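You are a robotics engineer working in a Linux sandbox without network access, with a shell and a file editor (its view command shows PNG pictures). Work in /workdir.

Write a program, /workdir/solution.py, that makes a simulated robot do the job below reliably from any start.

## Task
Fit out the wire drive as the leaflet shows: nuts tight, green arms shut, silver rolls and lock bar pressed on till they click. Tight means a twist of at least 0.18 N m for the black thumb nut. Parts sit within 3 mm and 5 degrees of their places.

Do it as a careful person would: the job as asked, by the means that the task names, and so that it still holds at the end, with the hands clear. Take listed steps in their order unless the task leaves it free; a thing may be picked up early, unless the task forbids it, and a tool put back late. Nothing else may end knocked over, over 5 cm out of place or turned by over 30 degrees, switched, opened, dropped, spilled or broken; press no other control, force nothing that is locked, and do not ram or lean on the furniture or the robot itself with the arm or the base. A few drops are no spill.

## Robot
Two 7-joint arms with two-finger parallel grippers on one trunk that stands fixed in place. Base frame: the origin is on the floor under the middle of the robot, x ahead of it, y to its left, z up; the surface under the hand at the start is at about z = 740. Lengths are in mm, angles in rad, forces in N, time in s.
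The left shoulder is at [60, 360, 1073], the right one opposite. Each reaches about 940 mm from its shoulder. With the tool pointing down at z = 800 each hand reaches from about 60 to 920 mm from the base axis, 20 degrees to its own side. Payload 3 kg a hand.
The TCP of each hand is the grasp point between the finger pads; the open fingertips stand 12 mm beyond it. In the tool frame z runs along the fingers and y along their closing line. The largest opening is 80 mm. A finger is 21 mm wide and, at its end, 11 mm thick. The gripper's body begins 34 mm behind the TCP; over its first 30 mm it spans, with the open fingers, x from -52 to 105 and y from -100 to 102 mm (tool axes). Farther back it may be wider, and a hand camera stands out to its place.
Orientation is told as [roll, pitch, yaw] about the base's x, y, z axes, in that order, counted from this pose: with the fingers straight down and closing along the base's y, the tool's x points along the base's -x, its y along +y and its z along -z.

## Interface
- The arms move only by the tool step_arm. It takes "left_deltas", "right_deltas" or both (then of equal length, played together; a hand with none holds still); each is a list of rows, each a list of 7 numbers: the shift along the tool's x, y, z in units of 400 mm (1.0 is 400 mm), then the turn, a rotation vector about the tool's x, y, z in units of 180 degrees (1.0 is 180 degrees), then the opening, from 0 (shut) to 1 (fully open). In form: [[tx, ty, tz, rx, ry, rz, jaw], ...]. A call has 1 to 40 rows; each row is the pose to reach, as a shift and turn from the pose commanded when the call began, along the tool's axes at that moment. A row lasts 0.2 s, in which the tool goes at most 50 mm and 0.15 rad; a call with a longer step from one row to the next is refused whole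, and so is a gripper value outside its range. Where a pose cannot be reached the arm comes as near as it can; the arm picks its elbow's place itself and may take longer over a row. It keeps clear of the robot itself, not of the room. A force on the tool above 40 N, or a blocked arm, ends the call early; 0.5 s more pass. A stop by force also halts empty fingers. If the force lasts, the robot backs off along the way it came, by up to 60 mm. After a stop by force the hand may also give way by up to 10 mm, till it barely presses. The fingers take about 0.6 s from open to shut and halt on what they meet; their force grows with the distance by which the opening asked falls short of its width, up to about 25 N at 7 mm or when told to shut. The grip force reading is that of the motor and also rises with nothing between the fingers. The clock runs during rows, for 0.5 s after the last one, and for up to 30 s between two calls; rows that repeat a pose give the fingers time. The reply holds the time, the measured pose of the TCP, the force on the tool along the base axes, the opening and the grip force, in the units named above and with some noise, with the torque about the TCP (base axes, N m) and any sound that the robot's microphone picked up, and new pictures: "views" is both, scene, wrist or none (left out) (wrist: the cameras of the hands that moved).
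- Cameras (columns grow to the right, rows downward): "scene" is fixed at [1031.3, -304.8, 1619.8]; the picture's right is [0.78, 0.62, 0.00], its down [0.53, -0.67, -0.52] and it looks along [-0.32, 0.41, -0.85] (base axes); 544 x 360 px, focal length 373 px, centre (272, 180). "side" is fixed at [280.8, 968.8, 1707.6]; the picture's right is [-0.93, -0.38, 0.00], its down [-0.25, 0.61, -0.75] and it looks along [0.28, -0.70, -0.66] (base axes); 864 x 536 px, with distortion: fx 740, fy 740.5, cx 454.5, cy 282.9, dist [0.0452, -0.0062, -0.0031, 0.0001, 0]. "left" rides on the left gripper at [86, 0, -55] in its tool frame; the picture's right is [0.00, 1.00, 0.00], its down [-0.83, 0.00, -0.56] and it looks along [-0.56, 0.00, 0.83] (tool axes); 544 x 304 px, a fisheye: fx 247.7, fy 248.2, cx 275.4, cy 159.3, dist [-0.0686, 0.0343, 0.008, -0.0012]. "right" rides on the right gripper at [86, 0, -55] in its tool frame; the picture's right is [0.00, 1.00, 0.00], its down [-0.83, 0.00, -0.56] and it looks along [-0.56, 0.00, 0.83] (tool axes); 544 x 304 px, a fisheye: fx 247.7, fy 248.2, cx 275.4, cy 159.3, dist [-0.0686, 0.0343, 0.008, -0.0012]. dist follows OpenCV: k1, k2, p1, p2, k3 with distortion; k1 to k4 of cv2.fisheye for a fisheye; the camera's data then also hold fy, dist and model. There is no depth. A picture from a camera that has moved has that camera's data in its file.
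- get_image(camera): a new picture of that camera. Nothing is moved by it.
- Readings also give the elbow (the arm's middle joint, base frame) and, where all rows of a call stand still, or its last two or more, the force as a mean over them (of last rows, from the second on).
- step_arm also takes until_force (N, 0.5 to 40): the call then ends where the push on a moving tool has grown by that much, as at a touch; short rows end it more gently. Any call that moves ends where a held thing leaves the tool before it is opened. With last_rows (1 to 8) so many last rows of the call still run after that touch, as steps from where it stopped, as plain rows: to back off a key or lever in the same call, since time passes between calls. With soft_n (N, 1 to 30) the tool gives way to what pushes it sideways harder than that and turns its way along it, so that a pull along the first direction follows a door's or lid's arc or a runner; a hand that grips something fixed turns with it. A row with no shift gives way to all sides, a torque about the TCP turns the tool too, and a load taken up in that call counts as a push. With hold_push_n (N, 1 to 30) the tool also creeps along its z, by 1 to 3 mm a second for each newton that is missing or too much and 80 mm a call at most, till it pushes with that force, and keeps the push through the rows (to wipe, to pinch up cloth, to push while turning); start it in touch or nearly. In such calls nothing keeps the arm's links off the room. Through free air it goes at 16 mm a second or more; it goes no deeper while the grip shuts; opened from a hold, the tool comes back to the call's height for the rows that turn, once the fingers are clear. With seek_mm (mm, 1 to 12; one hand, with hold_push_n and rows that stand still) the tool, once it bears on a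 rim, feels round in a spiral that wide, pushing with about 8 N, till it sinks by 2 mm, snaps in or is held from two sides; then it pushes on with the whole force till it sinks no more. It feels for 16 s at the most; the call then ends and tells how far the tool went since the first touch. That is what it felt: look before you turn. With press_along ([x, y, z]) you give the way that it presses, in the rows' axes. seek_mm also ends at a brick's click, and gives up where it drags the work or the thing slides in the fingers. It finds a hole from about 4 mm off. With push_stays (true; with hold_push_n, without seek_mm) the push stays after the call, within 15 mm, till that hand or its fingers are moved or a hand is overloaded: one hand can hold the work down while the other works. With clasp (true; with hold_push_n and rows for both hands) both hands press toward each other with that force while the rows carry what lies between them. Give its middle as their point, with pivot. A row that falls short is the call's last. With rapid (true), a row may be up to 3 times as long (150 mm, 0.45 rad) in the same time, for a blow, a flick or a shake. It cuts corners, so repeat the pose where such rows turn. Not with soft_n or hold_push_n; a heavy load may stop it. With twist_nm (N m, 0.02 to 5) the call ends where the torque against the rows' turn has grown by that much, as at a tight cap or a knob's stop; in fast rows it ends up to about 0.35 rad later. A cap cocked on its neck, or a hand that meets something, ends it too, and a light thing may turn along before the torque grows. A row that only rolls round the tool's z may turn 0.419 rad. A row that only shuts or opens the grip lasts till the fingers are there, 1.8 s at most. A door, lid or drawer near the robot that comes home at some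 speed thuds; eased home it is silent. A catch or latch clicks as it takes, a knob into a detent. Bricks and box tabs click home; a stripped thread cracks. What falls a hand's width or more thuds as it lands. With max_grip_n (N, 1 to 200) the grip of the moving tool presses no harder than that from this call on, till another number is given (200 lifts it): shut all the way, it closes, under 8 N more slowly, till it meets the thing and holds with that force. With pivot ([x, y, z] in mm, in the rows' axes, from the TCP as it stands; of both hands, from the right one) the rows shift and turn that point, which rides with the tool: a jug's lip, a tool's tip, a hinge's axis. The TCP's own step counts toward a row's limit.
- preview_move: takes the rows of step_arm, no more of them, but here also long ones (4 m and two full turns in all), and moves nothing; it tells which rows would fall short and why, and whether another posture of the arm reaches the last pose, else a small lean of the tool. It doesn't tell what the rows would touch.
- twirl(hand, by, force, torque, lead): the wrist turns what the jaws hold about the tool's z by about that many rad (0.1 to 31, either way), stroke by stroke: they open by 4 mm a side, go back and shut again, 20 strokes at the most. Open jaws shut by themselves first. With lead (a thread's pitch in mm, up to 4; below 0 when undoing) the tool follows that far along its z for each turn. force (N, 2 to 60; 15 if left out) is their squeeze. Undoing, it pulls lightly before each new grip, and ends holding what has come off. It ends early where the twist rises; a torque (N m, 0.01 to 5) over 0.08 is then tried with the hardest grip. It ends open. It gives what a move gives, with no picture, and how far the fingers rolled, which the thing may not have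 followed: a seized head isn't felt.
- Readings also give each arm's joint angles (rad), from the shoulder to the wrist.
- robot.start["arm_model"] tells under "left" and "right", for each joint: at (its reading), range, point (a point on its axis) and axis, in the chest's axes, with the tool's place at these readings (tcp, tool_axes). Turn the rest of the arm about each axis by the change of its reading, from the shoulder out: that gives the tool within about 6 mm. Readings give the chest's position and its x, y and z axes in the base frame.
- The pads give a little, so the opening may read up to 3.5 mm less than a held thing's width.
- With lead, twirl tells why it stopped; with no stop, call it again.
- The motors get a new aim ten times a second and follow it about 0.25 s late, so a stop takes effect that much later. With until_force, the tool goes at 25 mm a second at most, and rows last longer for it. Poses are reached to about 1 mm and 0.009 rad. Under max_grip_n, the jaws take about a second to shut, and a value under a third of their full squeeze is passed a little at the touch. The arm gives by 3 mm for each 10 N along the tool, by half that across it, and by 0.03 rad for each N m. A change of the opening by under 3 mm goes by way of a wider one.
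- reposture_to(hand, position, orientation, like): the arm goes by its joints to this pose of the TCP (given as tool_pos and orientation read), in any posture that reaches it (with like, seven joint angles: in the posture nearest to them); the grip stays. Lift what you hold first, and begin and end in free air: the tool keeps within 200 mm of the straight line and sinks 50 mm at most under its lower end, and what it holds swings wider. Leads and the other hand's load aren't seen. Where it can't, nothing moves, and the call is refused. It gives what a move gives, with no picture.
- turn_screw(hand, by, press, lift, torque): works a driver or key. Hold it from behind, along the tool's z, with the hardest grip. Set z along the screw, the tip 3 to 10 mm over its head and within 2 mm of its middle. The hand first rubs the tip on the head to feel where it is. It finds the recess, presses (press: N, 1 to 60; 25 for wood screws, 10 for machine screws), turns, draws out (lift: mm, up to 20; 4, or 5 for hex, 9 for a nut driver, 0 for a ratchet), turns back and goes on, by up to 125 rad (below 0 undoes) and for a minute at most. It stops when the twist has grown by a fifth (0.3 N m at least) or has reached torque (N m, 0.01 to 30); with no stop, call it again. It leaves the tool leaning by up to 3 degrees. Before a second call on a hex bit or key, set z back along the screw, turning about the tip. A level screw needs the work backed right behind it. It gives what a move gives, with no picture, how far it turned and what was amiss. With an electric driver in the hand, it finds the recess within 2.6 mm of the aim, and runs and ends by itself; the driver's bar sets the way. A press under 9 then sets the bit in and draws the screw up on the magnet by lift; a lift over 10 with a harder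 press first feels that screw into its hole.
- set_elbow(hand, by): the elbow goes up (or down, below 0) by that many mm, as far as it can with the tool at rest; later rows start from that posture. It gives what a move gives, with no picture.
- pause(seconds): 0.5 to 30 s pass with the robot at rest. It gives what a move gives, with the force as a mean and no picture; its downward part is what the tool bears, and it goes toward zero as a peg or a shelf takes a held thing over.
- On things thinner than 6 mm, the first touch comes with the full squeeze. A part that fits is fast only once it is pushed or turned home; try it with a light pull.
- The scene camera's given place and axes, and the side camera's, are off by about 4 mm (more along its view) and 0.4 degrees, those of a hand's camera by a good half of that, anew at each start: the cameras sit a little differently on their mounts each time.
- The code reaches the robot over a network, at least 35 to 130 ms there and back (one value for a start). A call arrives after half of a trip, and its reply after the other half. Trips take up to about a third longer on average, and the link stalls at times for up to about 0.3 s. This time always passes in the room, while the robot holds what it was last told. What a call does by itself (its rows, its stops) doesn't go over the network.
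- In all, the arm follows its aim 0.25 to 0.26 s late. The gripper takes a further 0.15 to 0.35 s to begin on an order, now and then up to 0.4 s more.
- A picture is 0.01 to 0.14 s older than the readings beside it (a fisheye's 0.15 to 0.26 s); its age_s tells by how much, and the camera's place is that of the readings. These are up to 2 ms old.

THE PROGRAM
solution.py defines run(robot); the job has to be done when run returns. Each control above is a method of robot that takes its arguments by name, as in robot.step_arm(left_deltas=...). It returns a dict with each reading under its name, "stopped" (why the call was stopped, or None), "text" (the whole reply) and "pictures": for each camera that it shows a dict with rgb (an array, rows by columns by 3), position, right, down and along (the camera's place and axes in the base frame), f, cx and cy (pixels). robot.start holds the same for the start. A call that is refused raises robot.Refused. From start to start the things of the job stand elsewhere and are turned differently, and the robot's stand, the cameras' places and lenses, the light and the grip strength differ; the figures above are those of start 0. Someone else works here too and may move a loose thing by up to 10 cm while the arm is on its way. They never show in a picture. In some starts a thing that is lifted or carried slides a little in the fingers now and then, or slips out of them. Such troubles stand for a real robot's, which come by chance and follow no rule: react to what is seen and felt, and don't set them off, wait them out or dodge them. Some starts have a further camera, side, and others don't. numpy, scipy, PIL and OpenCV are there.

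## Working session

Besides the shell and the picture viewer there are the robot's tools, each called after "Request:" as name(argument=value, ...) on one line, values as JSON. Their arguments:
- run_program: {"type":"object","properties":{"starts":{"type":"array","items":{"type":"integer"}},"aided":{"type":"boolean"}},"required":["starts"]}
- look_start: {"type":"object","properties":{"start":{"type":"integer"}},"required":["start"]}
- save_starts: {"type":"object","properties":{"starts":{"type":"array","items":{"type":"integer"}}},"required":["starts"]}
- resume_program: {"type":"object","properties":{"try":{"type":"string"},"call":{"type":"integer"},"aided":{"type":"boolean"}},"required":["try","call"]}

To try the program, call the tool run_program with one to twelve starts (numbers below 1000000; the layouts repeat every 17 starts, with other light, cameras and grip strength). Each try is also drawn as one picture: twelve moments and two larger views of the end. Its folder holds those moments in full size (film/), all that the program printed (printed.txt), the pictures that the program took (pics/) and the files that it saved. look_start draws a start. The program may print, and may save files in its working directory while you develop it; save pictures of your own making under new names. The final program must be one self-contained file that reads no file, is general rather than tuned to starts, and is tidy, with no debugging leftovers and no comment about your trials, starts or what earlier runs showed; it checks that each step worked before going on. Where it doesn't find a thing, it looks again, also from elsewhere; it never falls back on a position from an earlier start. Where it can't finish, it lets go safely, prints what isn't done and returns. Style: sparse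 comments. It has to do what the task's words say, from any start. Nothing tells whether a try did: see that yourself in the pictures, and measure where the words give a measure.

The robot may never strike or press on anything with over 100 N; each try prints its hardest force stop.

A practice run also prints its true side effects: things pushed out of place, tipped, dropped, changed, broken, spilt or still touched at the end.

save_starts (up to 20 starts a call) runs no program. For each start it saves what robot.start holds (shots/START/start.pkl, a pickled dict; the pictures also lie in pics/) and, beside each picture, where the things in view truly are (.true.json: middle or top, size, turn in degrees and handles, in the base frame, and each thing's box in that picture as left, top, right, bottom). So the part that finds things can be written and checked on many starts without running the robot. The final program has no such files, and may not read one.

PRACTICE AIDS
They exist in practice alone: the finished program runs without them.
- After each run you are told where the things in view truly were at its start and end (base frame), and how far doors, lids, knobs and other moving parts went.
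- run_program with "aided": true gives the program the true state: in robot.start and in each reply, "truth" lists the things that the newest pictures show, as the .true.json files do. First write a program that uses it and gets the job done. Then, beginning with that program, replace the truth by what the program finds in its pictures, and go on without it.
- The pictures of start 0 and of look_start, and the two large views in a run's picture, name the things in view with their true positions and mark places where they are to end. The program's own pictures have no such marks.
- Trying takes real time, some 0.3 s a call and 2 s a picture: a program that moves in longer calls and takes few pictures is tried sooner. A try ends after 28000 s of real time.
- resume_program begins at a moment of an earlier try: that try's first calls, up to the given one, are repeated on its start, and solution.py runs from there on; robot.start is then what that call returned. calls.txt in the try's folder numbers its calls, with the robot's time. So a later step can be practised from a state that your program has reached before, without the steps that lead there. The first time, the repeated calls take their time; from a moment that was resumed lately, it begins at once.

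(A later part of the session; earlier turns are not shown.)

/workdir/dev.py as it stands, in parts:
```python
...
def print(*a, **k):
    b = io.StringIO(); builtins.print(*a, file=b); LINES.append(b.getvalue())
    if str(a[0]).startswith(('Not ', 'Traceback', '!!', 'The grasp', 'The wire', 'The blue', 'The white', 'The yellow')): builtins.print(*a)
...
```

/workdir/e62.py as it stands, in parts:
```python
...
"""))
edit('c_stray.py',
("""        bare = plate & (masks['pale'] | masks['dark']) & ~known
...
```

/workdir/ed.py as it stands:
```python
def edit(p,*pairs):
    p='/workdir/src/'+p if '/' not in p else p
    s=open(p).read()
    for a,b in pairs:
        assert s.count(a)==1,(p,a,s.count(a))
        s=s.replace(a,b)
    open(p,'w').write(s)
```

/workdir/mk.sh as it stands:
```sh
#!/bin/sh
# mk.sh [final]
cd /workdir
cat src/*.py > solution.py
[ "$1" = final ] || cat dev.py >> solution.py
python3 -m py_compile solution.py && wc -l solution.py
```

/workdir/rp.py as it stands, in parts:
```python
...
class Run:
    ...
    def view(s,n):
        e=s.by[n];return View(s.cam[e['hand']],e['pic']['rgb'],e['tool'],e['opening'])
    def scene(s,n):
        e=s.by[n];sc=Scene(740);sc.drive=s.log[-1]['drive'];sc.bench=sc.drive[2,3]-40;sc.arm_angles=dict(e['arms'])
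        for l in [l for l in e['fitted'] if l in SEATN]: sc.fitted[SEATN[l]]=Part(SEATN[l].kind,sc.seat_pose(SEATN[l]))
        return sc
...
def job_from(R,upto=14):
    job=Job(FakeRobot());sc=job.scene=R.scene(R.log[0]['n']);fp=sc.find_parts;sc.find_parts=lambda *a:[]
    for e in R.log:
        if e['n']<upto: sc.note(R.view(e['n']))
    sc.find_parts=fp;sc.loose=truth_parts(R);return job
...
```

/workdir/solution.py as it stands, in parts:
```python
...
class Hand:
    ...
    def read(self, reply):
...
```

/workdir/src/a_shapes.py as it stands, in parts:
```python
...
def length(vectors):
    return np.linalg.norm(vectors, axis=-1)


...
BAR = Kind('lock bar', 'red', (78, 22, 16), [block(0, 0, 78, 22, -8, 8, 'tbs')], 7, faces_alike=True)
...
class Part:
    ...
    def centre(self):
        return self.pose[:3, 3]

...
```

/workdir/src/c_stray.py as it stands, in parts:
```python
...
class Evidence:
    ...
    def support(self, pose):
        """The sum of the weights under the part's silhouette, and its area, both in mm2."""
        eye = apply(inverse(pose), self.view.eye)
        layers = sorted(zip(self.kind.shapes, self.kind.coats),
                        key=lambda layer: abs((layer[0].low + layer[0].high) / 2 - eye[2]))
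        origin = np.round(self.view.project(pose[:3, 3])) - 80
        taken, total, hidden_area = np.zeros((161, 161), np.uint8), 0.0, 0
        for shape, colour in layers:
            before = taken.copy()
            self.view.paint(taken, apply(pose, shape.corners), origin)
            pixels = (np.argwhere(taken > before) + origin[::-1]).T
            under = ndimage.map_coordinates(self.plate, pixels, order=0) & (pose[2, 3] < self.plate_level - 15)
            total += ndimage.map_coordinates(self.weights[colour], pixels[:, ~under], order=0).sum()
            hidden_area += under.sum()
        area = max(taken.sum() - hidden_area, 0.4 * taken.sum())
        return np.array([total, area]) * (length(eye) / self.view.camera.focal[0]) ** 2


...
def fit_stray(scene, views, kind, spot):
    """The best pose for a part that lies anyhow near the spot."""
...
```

```bash
cd /workdir; python - <<'EOF'
from ed import edit
edit('c_stray.py',('''        area = max(taken.sum() - hidden_area, 0.4 * taken.sum())
        return np.array([total, area]) * (length(eye) / self.view.camera.focal[0]) ** 2
''','''        # Half of a part may be out of sight under the plate; any more counts against it.
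        excused = min(hidden_area, 0.5 * taken.sum())
        sums = np.array([total - hidden_area + excused, taken.sum() - excused])
        return sums * (length(eye) / self.view.camera.focal[0]) ** 2
'''))
EOF
cat > t75.py <<'EOF'
from rp import *
from multiprocessing import Pool
import re
def f(a):
    d,n,spot=a
    R=Run(d);job=job_from(R);sc=job.scene;full=R.scene(n);sc.fitted=full.fitted;sc.arm_angles=full.arm_angles;sc.loose=[]
    es=[e for e in R.log if n-7<=e['n']<=n and 'round>look' in e['where']][-5:]
    p=fit_stray(sc,[R.view(e['n']) for e in es],BAR,np.array([*spot,750.]));return d,n,len(es),round(p.score,2),p.centre.round()
for r in Pool(2).imap(f,[('056_start438',271,(650,8)),('059_start453',269,(652,-110)),('059_start453',256,(652,28)),('059_start453',342,(655,-18))]): print(*r,flush=True)
EOF
export OMP_NUM_THREADS=1 OPENBLAS_NUM_THREADS=1; grep " EX " runs/059_start453/log.txt; time python t75.py; time python cs.py r6.pkl "i in (56,163,217,302,378,145)"
```

```text
   EX 147 silver 575 0 745 t0 s0.92 e0 t0
   EX 155 silver 575 0 745 t0 s0.92 e0 t0
   EX 225 lock 652 27 747 t180 s0.84 e0 t0
   EX 256 lock 652 27 747 t0 s0.85 e0 t0
!! EX 269 lock 740 -40 764 t3 s0.45 ?
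   EX 311 lock 655 -18 747 t0 s0.79 e1 t0
   EX 342 lock 655 -18 747 t0 s0.83 e1 t0
   EX 355 lock 650 -128 747 t0 s0.91 e1 t0
   EX 366 lock 650 -128 747 t0 s0.92 e0 t0
056_start438 271 5 0.48 [658.   8. 750.]
059_start453 269 5 -0.38 [741. -63. 763.]
059_start453 256 5 0.52 [651.  28. 751.]
059_start453 342 5 0.41 [654. -19. 746.]
('none', 'gold roll') 0 / 1 scores [0.51 0.51 0.51 0.51 0.51]
('none', 'silver roll') 2 / 2 scores [0.14 0.14 0.16 0.18 0.19]
('none', 'thumb nut') 2 / 2 scores [-0.09 -0.08 -0.06 -0.04 -0.03]
('none', 'white guide') 1 / 1 scores [0.31 0.31 0.31 0.31 0.31]
good 5 / 6 time 14.058809796969095
  145 038_start247:22 gold roll none s0.51 t0 [522. 164. 747.]
real	0m38.935s
user	1m7.899s
sys	0m1.982s

real	0m49.877s
user	1m23.092s
sys	0m1.310s
```

```bash
cd /workdir; python - <<'EOF'
from ed import edit
edit('c_stray.py',('''        # Half of a part may be out of sight under the plate; any more counts against it.
        excused = min(hidden_area, 0.5 * taken.sum())
        sums = np.array([total - hidden_area + excused, taken.sum() - excused])
''','''        # What is out of sight under the plate counts against the pose, but only lightly.
        sums = np.array([total - 0.1 * hidden_area, taken.sum() - 0.9 * hidden_area])
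'''))
EOF
export OMP_NUM_THREADS=1 OPENBLAS_NUM_THREADS=1; time python t75.py; time python cs.py r6.pkl "i in (56,163,217,302,378,200)"
```

```text
056_start438 271 5 0.77 [659.   8. 748.]
059_start453 269 5 -0.71 [786.   0. 770.]
059_start453 256 5 0.86 [652.  28. 748.]
059_start453 342 5 0.61 [654. -19. 746.]
('none', 'silver roll') 2 / 2 scores [-0.18 -0.14 -0.02  0.11  0.14]
('none', 'thumb nut') 2 / 2 scores [-0.67 -0.59 -0.26  0.06  0.14]
('none', 'white guide') 1 / 1 scores [0.31 0.31 0.31 0.31 0.31]
('none', 'yellow guide') 1 / 1 scores [0.19 0.19 0.19 0.19 0.19]
good 6 / 6 time 14.247056523958841
real	0m43.451s
user	1m15.274s
sys	0m1.920s

real	0m47.124s
user	1m22.023s
sys	0m1.481s
```

```bash
cd /workdir; ./mk.sh final; awk 'length>120' solution.py; python -m pyflakes solution.py 2>&1 | head; python - <<'EOF'
import ast,re
s=open('solution.py').read();t=ast.parse(s)
names=[n.name for n in ast.walk(t) if isinstance(n,(ast.FunctionDef,ast.ClassDef))]+[x.id for n in t.body if isinstance(n,ast.Assign) for g in n.targets for x in ast.walk(g) if isinstance(x,ast.Name)]
print([n for n in set(names) if len(re.findall(r'\b'+n+r'\b',s))<2])
EOF
grep -n "open(\|pickle\|truth" solution.py; cp solution.py old/final_060.py; cp -r src old/src_060; diff old/final_052.py solution.py | grep -c '^[<>]'
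```

```text
1884 solution.py
python3.13: No module named pyflakes
['run']
101
```

Request:
run_program(starts=[536,537,538,539,540,541,542,543,544,545,546,547])

```text
start 536: the program ran to its end; ended at 1282 s after 306 calls; force stops 0; side effects: none; picture: runs/060_start536/film.png
truly, at the start (base frame, mm): gold drive roll middle [617.0, 179.0, 746.0], turned -91.0 degrees; gold drive roll middle [703.0, 376.0, 746.0], turned -78.0 degrees; blue wire guide middle [794.0, 360.0, 757.0], turned -90.0 degrees; yellow wire guide middle [784.0, 241.0, 757.0], turned -100.0 degrees; white wire guide middle [861.0, 286.0, 757.0], turned -85.0 degrees; black thumb nut middle [817.0, 185.0, 752.0], turned -72.0 degrees; silver pressure roll middle [688.0, -129.0, 746.0], turned -80.0 degrees; black thumb nut middle [674.0, 295.0, 752.0], turned -115.0 degrees; silver pressure roll middle [633.0, -246.0, 746.0], turned -111.0 degrees; red lock bar middle [883.0, -206.0, 748.0], turned -56.0 degrees; right pressure arm middle [789.0, -12.0, 787.0], turned to 45.0 degrees (shut 0.0, open 45.0); left pressure arm middle [789.0, 112.0, 787.0], turned to 45.0 degrees (shut 0.0, open 45.0)
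truly, at the end (base frame, mm): gold drive roll middle [695.0, 14.0, 792.0], turned -122.0 degrees; gold drive roll middle [695.0, 86.0, 792.0], turned -118.0 degrees; blue wire guide middle [715.0, 128.0, 797.0], turned -90.0 degrees; yellow wire guide middle [715.0, 50.0, 797.0], turned -90.0 degrees; white wire guide middle [715.0, -28.0, 797.0], turned 90.0 degrees; black thumb nut middle [694.0, 14.0, 810.0], turned -98.0 degrees; silver pressure roll middle [736.0, 86.0, 792.0], turned -140.0 degrees; black thumb nut middle [694.0, 86.0, 810.0], turned -177.0 degrees; silver pressure roll middle [736.0, 14.0, 792.0], turned -61.0 degrees; red lock bar middle [779.0, 50.0, 812.0], turned -90.0 degrees
truly, parts that move: right pressure arm turns from 0 (shut) to 45 (open) degrees: 45 at the start, -0 to 45 on the way, 0.2 at the end; left pressure arm turns from 0 (shut) to 45 (open) degrees: 45 at the start, -0 to 45 on the way, 0.4 at the end
The right gold roll slipped out of the fingers
The left thumb nut is tight: 0.45 N m
The right thumb nut is tight: 0.38 N m
The white guide slipped out of the fingers
The wire drive is fitted out

start 537: the program ran to its end; ended at 1322 s after 311 calls; force stops 0; side effects: none; picture: runs/060_start537/film.png
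truly, at the start (base frame, mm): gold drive roll middle [703.0, 258.0, 746.0], turned -112.0 degrees; gold drive roll middle [670.0, 341.0, 746.0], turned -106.0 degrees; blue wire guide middle [813.0, 400.0, 757.0], turned -121.0 degrees; yellow wire guide middle [734.0, 332.0, 757.0], turned -98.0 degrees; white wire guide middle [849.0, 279.0, 757.0], turned -96.0 degrees; black thumb nut middle [803.0, 263.0, 752.0], turned -92.0 degrees; silver pressure roll middle [622.0, -128.0, 746.0], turned -60.0 degrees; black thumb nut middle [803.0, 347.0, 752.0], turned -69.0 degrees; silver pressure roll middle [661.0, -279.0, 746.0], turned -111.0 degrees; red lock bar middle [898.0, -193.0, 748.0], turned -80.0 degrees; right pressure arm middle [789.0, -12.0, 787.0], turned to 45.0 degrees (shut 0.0, open 45.0)
truly, at the end (base frame, mm): gold drive roll middle [695.0, 86.0, 792.0], turned -147.0 degrees; gold drive roll middle [695.0, 14.0, 792.0], turned -146.0 degrees; blue wire guide middle [715.0, 128.0, 797.0], turned -90.0 degrees; yellow wire guide middle [715.0, 50.0, 797.0], turned -90.0 degrees; white wire guide middle [715.0, -28.0, 797.0], turned -90.0 degrees; black thumb nut middle [695.0, 14.0, 810.0], turned -169.0 degrees; silver pressure roll middle [736.0, 86.0, 792.0], turned 10.0 degrees; black thumb nut middle [694.0, 86.0, 810.0], turned -136.0 degrees; silver pressure roll middle [736.0, 14.0, 792.0], turned -61.0 degrees; red lock bar middle [779.0, 50.0, 812.0], turned -90.0 degrees
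truly, parts that move: right pressure arm turns from 0 (shut) to 45 (open) degrees: 45 at the start, -0 to 45 on the way, 0.1 at the end; left pressure arm turns from 0 (shut) to 45 (open) degrees: 45 at the start, -0 to 45 on the way, 0.4 at the end
The left gold roll slipped out of the fingers
The left thumb nut is tight: 0.30 N m
The right thumb nut is tight: 0.32 N m
The lock bar slipped out of the fingers
The wire drive is fitted out

start 538: the program ran to its end; ended at 841 s after 184 calls; force stops 0; side effects: none; picture: runs/060_start538/film.png
truly, at the start (base frame, mm): gold drive roll middle [594.0, 221.0, 746.0], turned -53.0 degrees; gold drive roll middle [646.0, 376.0, 746.0], turned -57.0 degrees; blue wire guide middle [724.0, 355.0, 757.0], turned -56.0 degrees; yellow wire guide middle [775.0, 234.0, 757.0], turned -57.0 degrees; white wire guide middle [768.0, 301.0, 757.0], turned -88.0 degrees; black thumb nut middle [674.0, 265.0, 752.0], turned -56.0 degrees; silver pressure roll middle [652.0, -146.0, 746.0], turned -100.0 degrees; black thumb nut middle [837.0, 198.0, 752.0], turned -63.0 degrees; silver pressure roll middle [651.0, -229.0, 746.0], turned -120.0 degrees; red lock bar middle [790.0, -231.0, 748.0], turned -93.0 degrees; right pressure arm middle [789.0, -12.0, 787.0], turned to 45.0 degrees (shut 0.0, open 45.0); left pressure arm middle [789.0, 112.0, 787.0], turned to 45.0 degrees (shut 0.0, open 45.0)
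truly, at the end (base frame, mm): gold drive roll middle [694.0, 86.0, 792.0], turned -93.0 degrees; gold drive roll middle [695.0, 14.0, 792.0], turned -97.0 degrees; blue wire guide middle [715.0, 128.0, 797.0], turned -90.0 degrees; yellow wire guide middle [715.0, 50.0, 797.0], turned -90.0 degrees; white wire guide middle [715.0, -28.0, 797.0], turned -90.0 degrees; black thumb nut middle [694.0, 86.0, 810.0], turned -118.0 degrees; silver pressure roll middle [736.0, 86.0, 792.0], turned -51.0 degrees; black thumb nut middle [694.0, 14.0, 810.0], turned -99.0 degrees; silver pressure roll middle [736.0, 14.0, 792.0], turned -69.0 degrees; red lock bar middle [779.0, 50.0, 812.0], turned -90.0 degrees
truly, parts that move: right pressure arm turns from 0 (shut) to 45 (open) degrees: 45 at the start, -0 to 45 on the way, 0.1 at the end; left pressure arm turns from 0 (shut) to 45 (open) degrees: 45 at the start, -0 to 45 on the way, 0.3 at the end
The left thumb nut is tight: 0.45 N m
The right thumb nut is tight: 0.45 N m
The wire drive is fitted out

start 539: the program ran to its end; ended at 830 s after 188 calls; force stops 0; side effects: none; picture: runs/060_start539/film.png
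truly, at the start (base frame, mm): gold drive roll middle [638.0, 239.0, 746.0], turned -122.0 degrees; gold drive roll middle [612.0, 307.0, 746.0], turned -83.0 degrees; blue wire guide middle [820.0, 389.0, 757.0], turned -98.0 degrees; yellow wire guide middle [767.0, 315.0, 757.0], turned -80.0 degrees; white wire guide middle [801.0, 267.0, 757.0], turned -117.0 degrees; black thumb nut middle [739.0, 271.0, 752.0], turned -85.0 degrees; silver pressure roll middle [615.0, -164.0, 746.0], turned -75.0 degrees; black thumb nut middle [714.0, 356.0, 752.0], turned -78.0 degrees; silver pressure roll middle [716.0, -233.0, 746.0], turned -115.0 degrees; red lock bar middle [832.0, -196.0, 748.0], turned -88.0 degrees; right pressure arm middle [789.0, -12.0, 787.0], turned to 45.0 degrees (shut 0.0, open 45.0); left pressure arm middle [789.0, 112.0, 787.0], turned to 45.0 degrees (shut 0.0, open 45.0)
truly, at the end (base frame, mm): gold drive roll middle [695.0, 86.0, 792.0], turned -162.0 degrees; gold drive roll middle [695.0, 13.0, 792.0], turned -123.0 degrees; blue wire guide middle [715.0, 128.0, 797.0], turned -90.0 degrees; yellow wire guide middle [715.0, 50.0, 797.0], turned -90.0 degrees; white wire guide middle [715.0, -28.0, 797.0], turned -90.0 degrees; black thumb nut middle [694.0, 14.0, 810.0], turned -126.0 degrees; silver pressure roll middle [736.0, 86.0, 792.0], turned -28.0 degrees; black thumb nut middle [694.0, 86.0, 810.0], turned -143.0 degrees; silver pressure roll middle [736.0, 14.0, 792.0], turned -64.0 degrees; red lock bar middle [779.0, 50.0, 812.0], turned -90.0 degrees
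truly, parts that move: right pressure arm turns from 0 (shut) to 45 (open) degrees: 45 at the start, -0 to 45 on the way, 0.4 at the end; left pressure arm turns from 0 (shut) to 45 (open) degrees: 45 at the start, -0 to 45 on the way, 0 at the end
The left thumb nut is tight: 0.45 N m
The right thumb nut is tight: 0.45 N m
The wire drive is fitted out

start 540: the program ran to its end; ended at 1034 s after 260 calls; force stops 0; side effects: none; picture: runs/060_start540/film.png
truly, at the start (base frame, mm): gold drive roll middle [634.0, 219.0, 746.0], turned -76.0 degrees; gold drive roll middle [583.0, 350.0, 746.0], turned -95.0 degrees; blue wire guide middle [775.0, 308.0, 757.0], turned -124.0 degrees; yellow wire guide middle [939.0, 241.0, 757.0], turned -98.0 degrees; white wire guide middle [806.0, 202.0, 757.0], turned -76.0 degrees; black thumb nut middle [753.0, 255.0, 752.0], turned -75.0 degrees; silver pressure roll middle [639.0, -141.0, 746.0], turned -104.0 degrees; black thumb nut middle [812.0, 377.0, 752.0], turned -80.0 degrees; silver pressure roll middle [601.0, -245.0, 746.0], turned -115.0 degrees; red lock bar middle [782.0, -169.0, 748.0], turned -123.0 degrees; left pressure arm middle [789.0, 112.0, 787.0], turned to 45.0 degrees (shut 0.0, open 45.0); right pressure arm middle [789.0, -12.0, 787.0], turned to 45.0 degrees (shut 0.0, open 45.0)
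truly, at the end (base frame, mm): gold drive roll middle [695.0, 14.0, 792.0], turned -116.0 degrees; gold drive roll middle [695.0, 86.0, 792.0], turned -135.0 degrees; blue wire guide middle [715.0, 128.0, 797.0], turned -90.0 degrees; yellow wire guide middle [715.0, 50.0, 797.0], turned -90.0 degrees; white wire guide middle [715.0, -28.0, 797.0], turned -90.0 degrees; black thumb nut middle [694.0, 86.0, 810.0], turned -143.0 degrees; silver pressure roll middle [735.0, 86.0, 792.0], turned -44.0 degrees; black thumb nut middle [694.0, 14.0, 810.0], turned -142.0 degrees; silver pressure roll middle [735.0, 14.0, 792.0], turned -66.0 degrees; red lock bar middle [779.0, 50.0, 812.0], turned -90.0 degrees
truly, parts that move: left pressure arm turns from 0 (shut) to 45 (open) degrees: 45 at the start, -0 to 45 on the way, -0 at the end; right pressure arm turns from 0 (shut) to 45 (open) degrees: 45 at the start, -0 to 45 on the way, -0 at the end
The left thumb nut is tight: 0.35 N m
The right thumb nut is tight: 0.45 N m
The wire drive is fitted out

start 541: the program ran to its end; ended at 927 s after 219 calls; force stops 0; side effects: none; picture: runs/060_start541/film.png
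truly, at the start (base frame, mm): gold drive roll middle [649.0, 187.0, 746.0], turned -111.0 degrees; gold drive roll middle [705.0, 348.0, 746.0], turned -67.0 degrees; blue wire guide middle [827.0, 383.0, 757.0], turned -90.0 degrees; yellow wire guide middle [847.0, 204.0, 757.0], turned -62.0 degrees; white wire guide middle [828.0, 263.0, 757.0], turned -51.0 degrees; black thumb nut middle [760.0, 267.0, 752.0], turned -99.0 degrees; silver pressure roll middle [608.0, -69.0, 746.0], turned -103.0 degrees; black thumb nut middle [683.0, 260.0, 752.0], turned -92.0 degrees; silver pressure roll middle [727.0, -188.0, 746.0], turned -85.0 degrees; red lock bar middle [793.0, -132.0, 748.0], turned -106.0 degrees; right pressure arm middle [789.0, -12.0, 787.0], turned to 45.0 degrees (shut 0.0, open 45.0); left pressure arm middle [789.0, 112.0, 787.0], turned to 45.0 degrees (shut 0.0, open 45.0)
truly, at the end (base frame, mm): gold drive roll middle [694.0, 14.0, 792.0], turned -162.0 degrees; gold drive roll middle [695.0, 86.0, 792.0], turned -107.0 degrees; blue wire guide middle [715.0, 128.0, 797.0], turned -90.0 degrees; yellow wire guide middle [715.0, 50.0, 797.0], turned -90.0 degrees; white wire guide middle [715.0, -28.0, 797.0], turned -90.0 degrees; black thumb nut middle [694.0, 86.0, 810.0], turned -162.0 degrees; silver pressure roll middle [736.0, 86.0, 792.0], turned -103.0 degrees; black thumb nut middle [695.0, 14.0, 810.0], turned -155.0 degrees; silver pressure roll middle [735.0, 14.0, 792.0], turned -25.0 degrees; red lock bar middle [779.0, 50.0, 812.0], turned -90.0 degrees
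truly, parts that move: right pressure arm turns from 0 (shut) to 45 (open) degrees: 45 at the start, -0 to 45 on the way, -0 at the end; left pressure arm turns from 0 (shut) to 45 (open) degrees: 45 at the start, -0 to 45 on the way, 0.6 at the end
The left thumb nut is tight: 0.38 N m
The right thumb nut is tight: 0.39 N m
The wire drive is fitted out

start 542: the program ran to its end; ended at 965 s after 225 calls; force stops 0; side effects: none; picture: runs/060_start542/film.png
truly, at the start (base frame, mm): gold drive roll middle [677.0, 241.0, 746.0], turned -120.0 degrees; gold drive roll middle [689.0, 310.0, 746.0], turned -66.0 degrees; blue wire guide middle [860.0, 417.0, 757.0], turned -118.0 degrees; yellow wire guide middle [814.0, 284.0, 757.0], turned -109.0 degrees; white wire guide middle [774.0, 267.0, 757.0], turned -83.0 degrees; black thumb nut middle [736.0, 234.0, 752.0], turned -87.0 degrees; silver pressure roll middle [668.0, -131.0, 746.0], turned -103.0 degrees; black thumb nut middle [770.0, 318.0, 752.0], turned -101.0 degrees; silver pressure roll middle [693.0, -275.0, 746.0], turned -71.0 degrees; red lock bar middle [767.0, -148.0, 748.0], turned -102.0 degrees; right pressure arm middle [789.0, -12.0, 787.0], turned to 45.0 degrees (shut 0.0, open 45.0); left pressure arm middle [789.0, 112.0, 787.0], turned to 45.0 degrees (shut 0.0, open 45.0)
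truly, at the end (base frame, mm): gold drive roll middle [694.0, 86.0, 792.0], turned -160.0 degrees; gold drive roll middle [695.0, 14.0, 792.0], turned -105.0 degrees; blue wire guide middle [715.0, 128.0, 797.0], turned -90.0 degrees; yellow wire guide middle [715.0, 50.0, 797.0], turned -90.0 degrees; white wire guide middle [715.0, -28.0, 797.0], turned -90.0 degrees; black thumb nut middle [695.0, 86.0, 810.0], turned -105.0 degrees; silver pressure roll middle [736.0, 86.0, 792.0], turned -33.0 degrees; black thumb nut middle [694.0, 14.0, 810.0], turned -165.0 degrees; silver pressure roll middle [736.0, 14.0, 792.0], turned -21.0 degrees; red lock bar middle [779.0, 50.0, 812.0], turned -90.0 degrees
truly, parts that move: right pressure arm turns from 0 (shut) to 45 (open) degrees: 45 at the start, -0 to 45 on the way, 0.7 at the end; left pressure arm turns from 0 (shut) to 45 (open) degrees: 45 at the start, -0 to 45 on the way, 0.7 at the end
The left thumb nut is tight: 0.32 N m
The right thumb nut is tight: 0.36 N m
The wire drive is fitted out

start 543: the program ran to its end; ended at 916 s after 210 calls; force stops 0; side effects: none; picture: runs/060_start543/film.png
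truly, at the start (base frame, mm): gold drive roll middle [622.0, 239.0, 746.0], turned -56.0 degrees; gold drive roll middle [695.0, 325.0, 746.0], turned -74.0 degrees; blue wire guide middle [750.0, 371.0, 757.0], turned -90.0 degrees; yellow wire guide middle [944.0, 286.0, 757.0], turned -59.0 degrees; white wire guide middle [781.0, 228.0, 757.0], turned -109.0 degrees; black thumb nut middle [735.0, 250.0, 752.0], turned -96.0 degrees; silver pressure roll middle [662.0, -154.0, 746.0], turned -97.0 degrees; black thumb nut middle [794.0, 351.0, 752.0], turned -118.0 degrees; silver pressure roll middle [598.0, -155.0, 746.0], turned -68.0 degrees; red lock bar middle [831.0, -168.0, 748.0], turned -71.0 degrees; left pressure arm middle [789.0, 112.0, 787.0], turned to 45.0 degrees (shut 0.0, open 45.0); right pressure arm middle [789.0, -12.0, 787.0], turned to 45.0 degrees (shut 0.0, open 45.0)
truly, at the end (base frame, mm): gold drive roll middle [695.0, 86.0, 792.0], turned -97.0 degrees; gold drive roll middle [695.0, 14.0, 792.0], turned -103.0 degrees; blue wire guide middle [715.0, 128.0, 797.0], turned -90.0 degrees; yellow wire guide middle [715.0, 50.0, 797.0], turned -90.0 degrees; white wire guide middle [715.0, -28.0, 797.0], turned -90.0 degrees; black thumb nut middle [695.0, 86.0, 810.0], turned -162.0 degrees; silver pressure roll middle [736.0, 14.0, 792.0], turned -47.0 degrees; black thumb nut middle [695.0, 14.0, 810.0], turned -179.0 degrees; silver pressure roll middle [735.0, 86.0, 792.0], turned -18.0 degrees; red lock bar middle [779.0, 50.0, 812.0], turned -90.0 degrees
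truly, parts that move: left pressure arm turns from 0 (shut) to 45 (open) degrees: 45 at the start, -0 to 45 on the way, -0 at the end; right pressure arm turns from 0 (shut) to 45 (open) degrees: 45 at the start, -0 to 45 on the way, 0.4 at the end
The left thumb nut is tight: 0.29 N m
The right thumb nut is tight: 0.45 N m
The wire drive is fitted out

start 544: the program ran to its end; ended at 1011 s after 220 calls; force stops 0; side effects: none; picture: runs/060_start544/film.png
truly, at the start (base frame, mm): gold drive roll middle [670.0, 233.0, 746.0], turned -106.0 degrees; gold drive roll middle [651.0, 325.0, 746.0], turned -126.0 degrees; blue wire guide middle [817.0, 384.0, 757.0], turned -59.0 degrees; yellow wire guide middle [809.0, 328.0, 757.0], turned -64.0 degrees; white wire guide middle [745.0, 261.0, 757.0], turned -56.0 degrees; black thumb nut middle [633.0, 138.0, 752.0], turned -82.0 degrees; silver pressure roll middle [604.0, -101.0, 746.0], turned -110.0 degrees; black thumb nut middle [898.0, 238.0, 752.0], turned -95.0 degrees; silver pressure roll middle [640.0, -203.0, 746.0], turned -99.0 degrees; red lock bar middle [821.0, -116.0, 748.0], turned -112.0 degrees; right pressure arm middle [789.0, -12.0, 787.0], turned to 45.0 degrees (shut 0.0, open 45.0); left pressure arm middle [789.0, 112.0, 787.0], turned to 45.0 degrees (shut 0.0, open 45.0)
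truly, at the end (base frame, mm): gold drive roll middle [694.0, 86.0, 792.0], turned -146.0 degrees; gold drive roll middle [695.0, 14.0, 792.0], turned -166.0 degrees; blue wire guide middle [715.0, 128.0, 797.0], turned -90.0 degrees; yellow wire guide middle [715.0, 50.0, 797.0], turned -90.0 degrees; white wire guide middle [715.0, -28.0, 797.0], turned -90.0 degrees; black thumb nut middle [695.0, 86.0, 810.0], turned -153.0 degrees; silver pressure roll middle [736.0, 86.0, 792.0], turned -99.0 degrees; black thumb nut middle [695.0, 14.0, 810.0], turned 109.0 degrees; silver pressure roll middle [736.0, 14.0, 792.0], turned -73.0 degrees; red lock bar middle [779.0, 50.0, 812.0], turned -90.0 degrees
truly, parts that move: right pressure arm turns from 0 (shut) to 45 (open) degrees: 45 at the start, -0 to 45 on the way, 0.2 at the end; left pressure arm turns from 0 (shut) to 45 (open) degrees: 45 at the start, -0 to 45 on the way, 0.3 at the end
The left thumb nut is tight: 0.45 N m
The right thumb nut is tight: 0.45 N m
The grasp of a lock bar failed
The wire drive is fitted out

start 545: the program ran to its end; ended at 1219 s after 290 calls; force stops 0; side effects: none; picture: runs/060_start545/film.png
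truly, at the start (base frame, mm): gold drive roll middle [704.0, 237.0, 746.0], turned -71.0 degrees; gold drive roll middle [761.0, 390.0, 746.0], turned -109.0 degrees; blue wire guide middle [821.0, 396.0, 757.0], turned -90.0 degrees; yellow wire guide middle [769.0, 263.0, 757.0], turned -75.0 degrees; white wire guide middle [825.0, 296.0, 757.0], turned -88.0 degrees; black thumb nut middle [841.0, 194.0, 752.0], turned -119.0 degrees; silver pressure roll middle [606.0, -136.0, 746.0], turned -96.0 degrees; black thumb nut middle [770.0, 326.0, 752.0], turned -105.0 degrees; silver pressure roll middle [726.0, -290.0, 746.0], turned -95.0 degrees; red lock bar middle [820.0, -126.0, 748.0], turned -56.0 degrees
truly, at the end (base frame, mm): gold drive roll middle [695.0, 14.0, 792.0], turned -101.0 degrees; gold drive roll middle [695.0, 86.0, 792.0], turned -149.0 degrees; blue wire guide middle [715.0, 128.0, 797.0], turned -90.0 degrees; yellow wire guide middle [715.0, 50.0, 797.0], turned -90.0 degrees; white wire guide middle [715.0, -28.0, 797.0], turned -90.0 degrees; black thumb nut middle [694.0, 14.0, 810.0], turned -170.0 degrees; silver pressure roll middle [735.0, 86.0, 792.0], turned -36.0 degrees; black thumb nut middle [694.0, 86.0, 810.0], turned -171.0 degrees; silver pressure roll middle [736.0, 14.0, 792.0], turned -45.0 degrees; red lock bar middle [779.0, 50.0, 812.0], turned 90.0 degrees
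truly, parts that move: left pressure arm turns from 0 (shut) to 45 (open) degrees: 45 at the start, -0 to 45 on the way, -0 at the end; right pressure arm turns from 0 (shut) to 45 (open) degrees: 45 at the start, -0 to 45 on the way, 0.4 at the end
The left thumb nut is tight: 0.26 N m
The right thumb nut is tight: 0.32 N m
The lock bar slipped out of the fingers
The wire drive is fitted out

start 546: the program ran to its end; ended at 864 s after 191 calls; force stops 0; side effects: none; picture: runs/060_start546/film.png
truly, at the start (base frame, mm): gold drive roll middle [628.0, 269.0, 746.0], turned -79.0 degrees; gold drive roll middle [600.0, 343.0, 746.0], turned -99.0 degrees; blue wire guide middle [839.0, 357.0, 757.0], turned -126.0 degrees; yellow wire guide middle [911.0, 292.0, 757.0], turned -117.0 degrees; white wire guide middle [824.0, 265.0, 757.0], turned -106.0 degrees; black thumb nut middle [743.0, 222.0, 752.0], turned -107.0 degrees; silver pressure roll middle [616.0, -114.0, 746.0], turned -81.0 degrees; black thumb nut middle [760.0, 322.0, 752.0], turned -61.0 degrees; silver pressure roll middle [599.0, -247.0, 746.0], turned -126.0 degrees; red lock bar middle [681.0, -217.0, 748.0], turned -100.0 degrees; right pressure arm middle [789.0, -12.0, 787.0], turned to 45.0 degrees (shut 0.0, open 45.0); left pressure arm middle [789.0, 112.0, 787.0], turned to 45.0 degrees (shut 0.0, open 45.0)
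truly, at the end (base frame, mm): gold drive roll middle [695.0, 86.0, 792.0], turned -119.0 degrees; gold drive roll middle [695.0, 14.0, 792.0], turned -139.0 degrees; blue wire guide middle [715.0, 128.0, 797.0], turned -90.0 degrees; yellow wire guide middle [715.0, 50.0, 797.0], turned -90.0 degrees; white wire guide middle [715.0, -28.0, 797.0], turned -90.0 degrees; black thumb nut middle [695.0, 86.0, 810.0], turned -168.0 degrees; silver pressure roll middle [736.0, 86.0, 792.0], turned -1.0 degrees; black thumb nut middle [695.0, 14.0, 810.0], turned -123.0 degrees; silver pressure roll middle [736.0, 14.0, 792.0], turned -77.0 degrees; red lock bar middle [779.0, 50.0, 812.0], turned -90.0 degrees
truly, parts that move: right pressure arm turns from 0 (shut) to 45 (open) degrees: 45 at the start, -0 to 45 on the way, 0.3 at the end; left pressure arm turns from 0 (shut) to 45 (open) degrees: 45 at the start, -0 to 45 on the way, 0.2 at the end
The left thumb nut is tight: 0.45 N m
The right thumb nut is tight: 0.45 N m
The wire drive is fitted out

start 547: the program ran to its end; ended at 846 s after 182 calls; force stops 0; side effects: none; picture: runs/060_start547/film.png
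truly, at the start (base frame, mm): gold drive roll middle [598.0, 196.0, 746.0], turned -97.0 degrees; gold drive roll middle [696.0, 278.0, 746.0], turned -84.0 degrees; blue wire guide middle [743.0, 387.0, 757.0], turned -75.0 degrees; yellow wire guide middle [732.0, 337.0, 757.0], turned -76.0 degrees; white wire guide middle [798.0, 214.0, 757.0], turned -79.0 degrees; black thumb nut middle [774.0, 269.0, 752.0], turned -116.0 degrees; silver pressure roll middle [617.0, -60.0, 746.0], turned -85.0 degrees; black thumb nut middle [790.0, 369.0, 752.0], turned -78.0 degrees; silver pressure roll middle [666.0, -125.0, 746.0], turned -84.0 degrees; red lock bar middle [725.0, -235.0, 748.0], turned -108.0 degrees
truly, at the end (base frame, mm): gold drive roll middle [695.0, 14.0, 792.0], turned -146.0 degrees; gold drive roll middle [695.0, 86.0, 792.0], turned -113.0 degrees; blue wire guide middle [715.0, 128.0, 797.0], turned -90.0 degrees; yellow wire guide middle [715.0, 50.0, 797.0], turned -90.0 degrees; white wire guide middle [715.0, -28.0, 797.0], turned -90.0 degrees; black thumb nut middle [694.0, 86.0, 810.0], turned -178.0 degrees; silver pressure roll middle [736.0, 14.0, 792.0], turned -95.0 degrees; black thumb nut middle [694.0, 14.0, 810.0], turned -144.0 degrees; silver pressure roll middle [736.0, 86.0, 792.0], turned -13.0 degrees; red lock bar middle [779.0, 50.0, 812.0], turned -90.0 degrees
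truly, parts that move: left pressure arm turns from 0 (shut) to 45 (open) degrees: 45 at the start, -0 to 45 on the way, 0.2 at the end; right pressure arm turns from 0 (shut) to 45 (open) degrees: 45 at the start, -0 to 45 on the way, 0.6 at the end
The grasp of a gold roll failed
The left thumb nut is tight: 0.45 N m
The right thumb nut is tight: 0.42 N m
The wire drive is fitted out
```

```bash
cd /workdir; cmp solution.py old/final_060.py && echo "same as tested"; grep -c "development harness" solution.py; grep -n "#" solution.py | grep -v -- "----" | cut -c1-150; ls runs/060_start536 runs/060_start536/film | head -30
```

```text
same as tested
0
223:# The drive's frame lies on top of its plate, midway between the arms' pivots; x points
224:# from the gears to the handles and y to the side marked IN.
276:# In the leaflet's order; lead_in is the height above its place at which a part meets it.
324:# The bench's light blue as log(R/G), log(B/G); each camera's cast is measured against it.
886:            # It may look dark in the hand's shadow, and green beside an arm.
891:            # Bare metal mirrors what is round it.
926:        # What is out of sight under the plate counts against the pose, but only lightly.
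1214:            # The elbow drifts down by itself, and a leaning tool leaves no room for that.
1290:    # A silver roll is held off centre, which keeps the fingers clear of the guides' holders.
1536:        # The fingers are checked in space instead of by the map, as they may reach under the plate.
1744:            # A bar that goes all the way on without a click is upside down.
runs/060_start536:
calls.txt
film
film.png
pics
printed.txt
solution.py

runs/060_start536/film:
00_0s.png
01_27s.png
02_76s.png
03_113s.png
04_144s.png
05_186s.png
06_294s.png
07_495s.png
08_662s.png
09_865s.png
10_1068s.png
11_1282s.png
```

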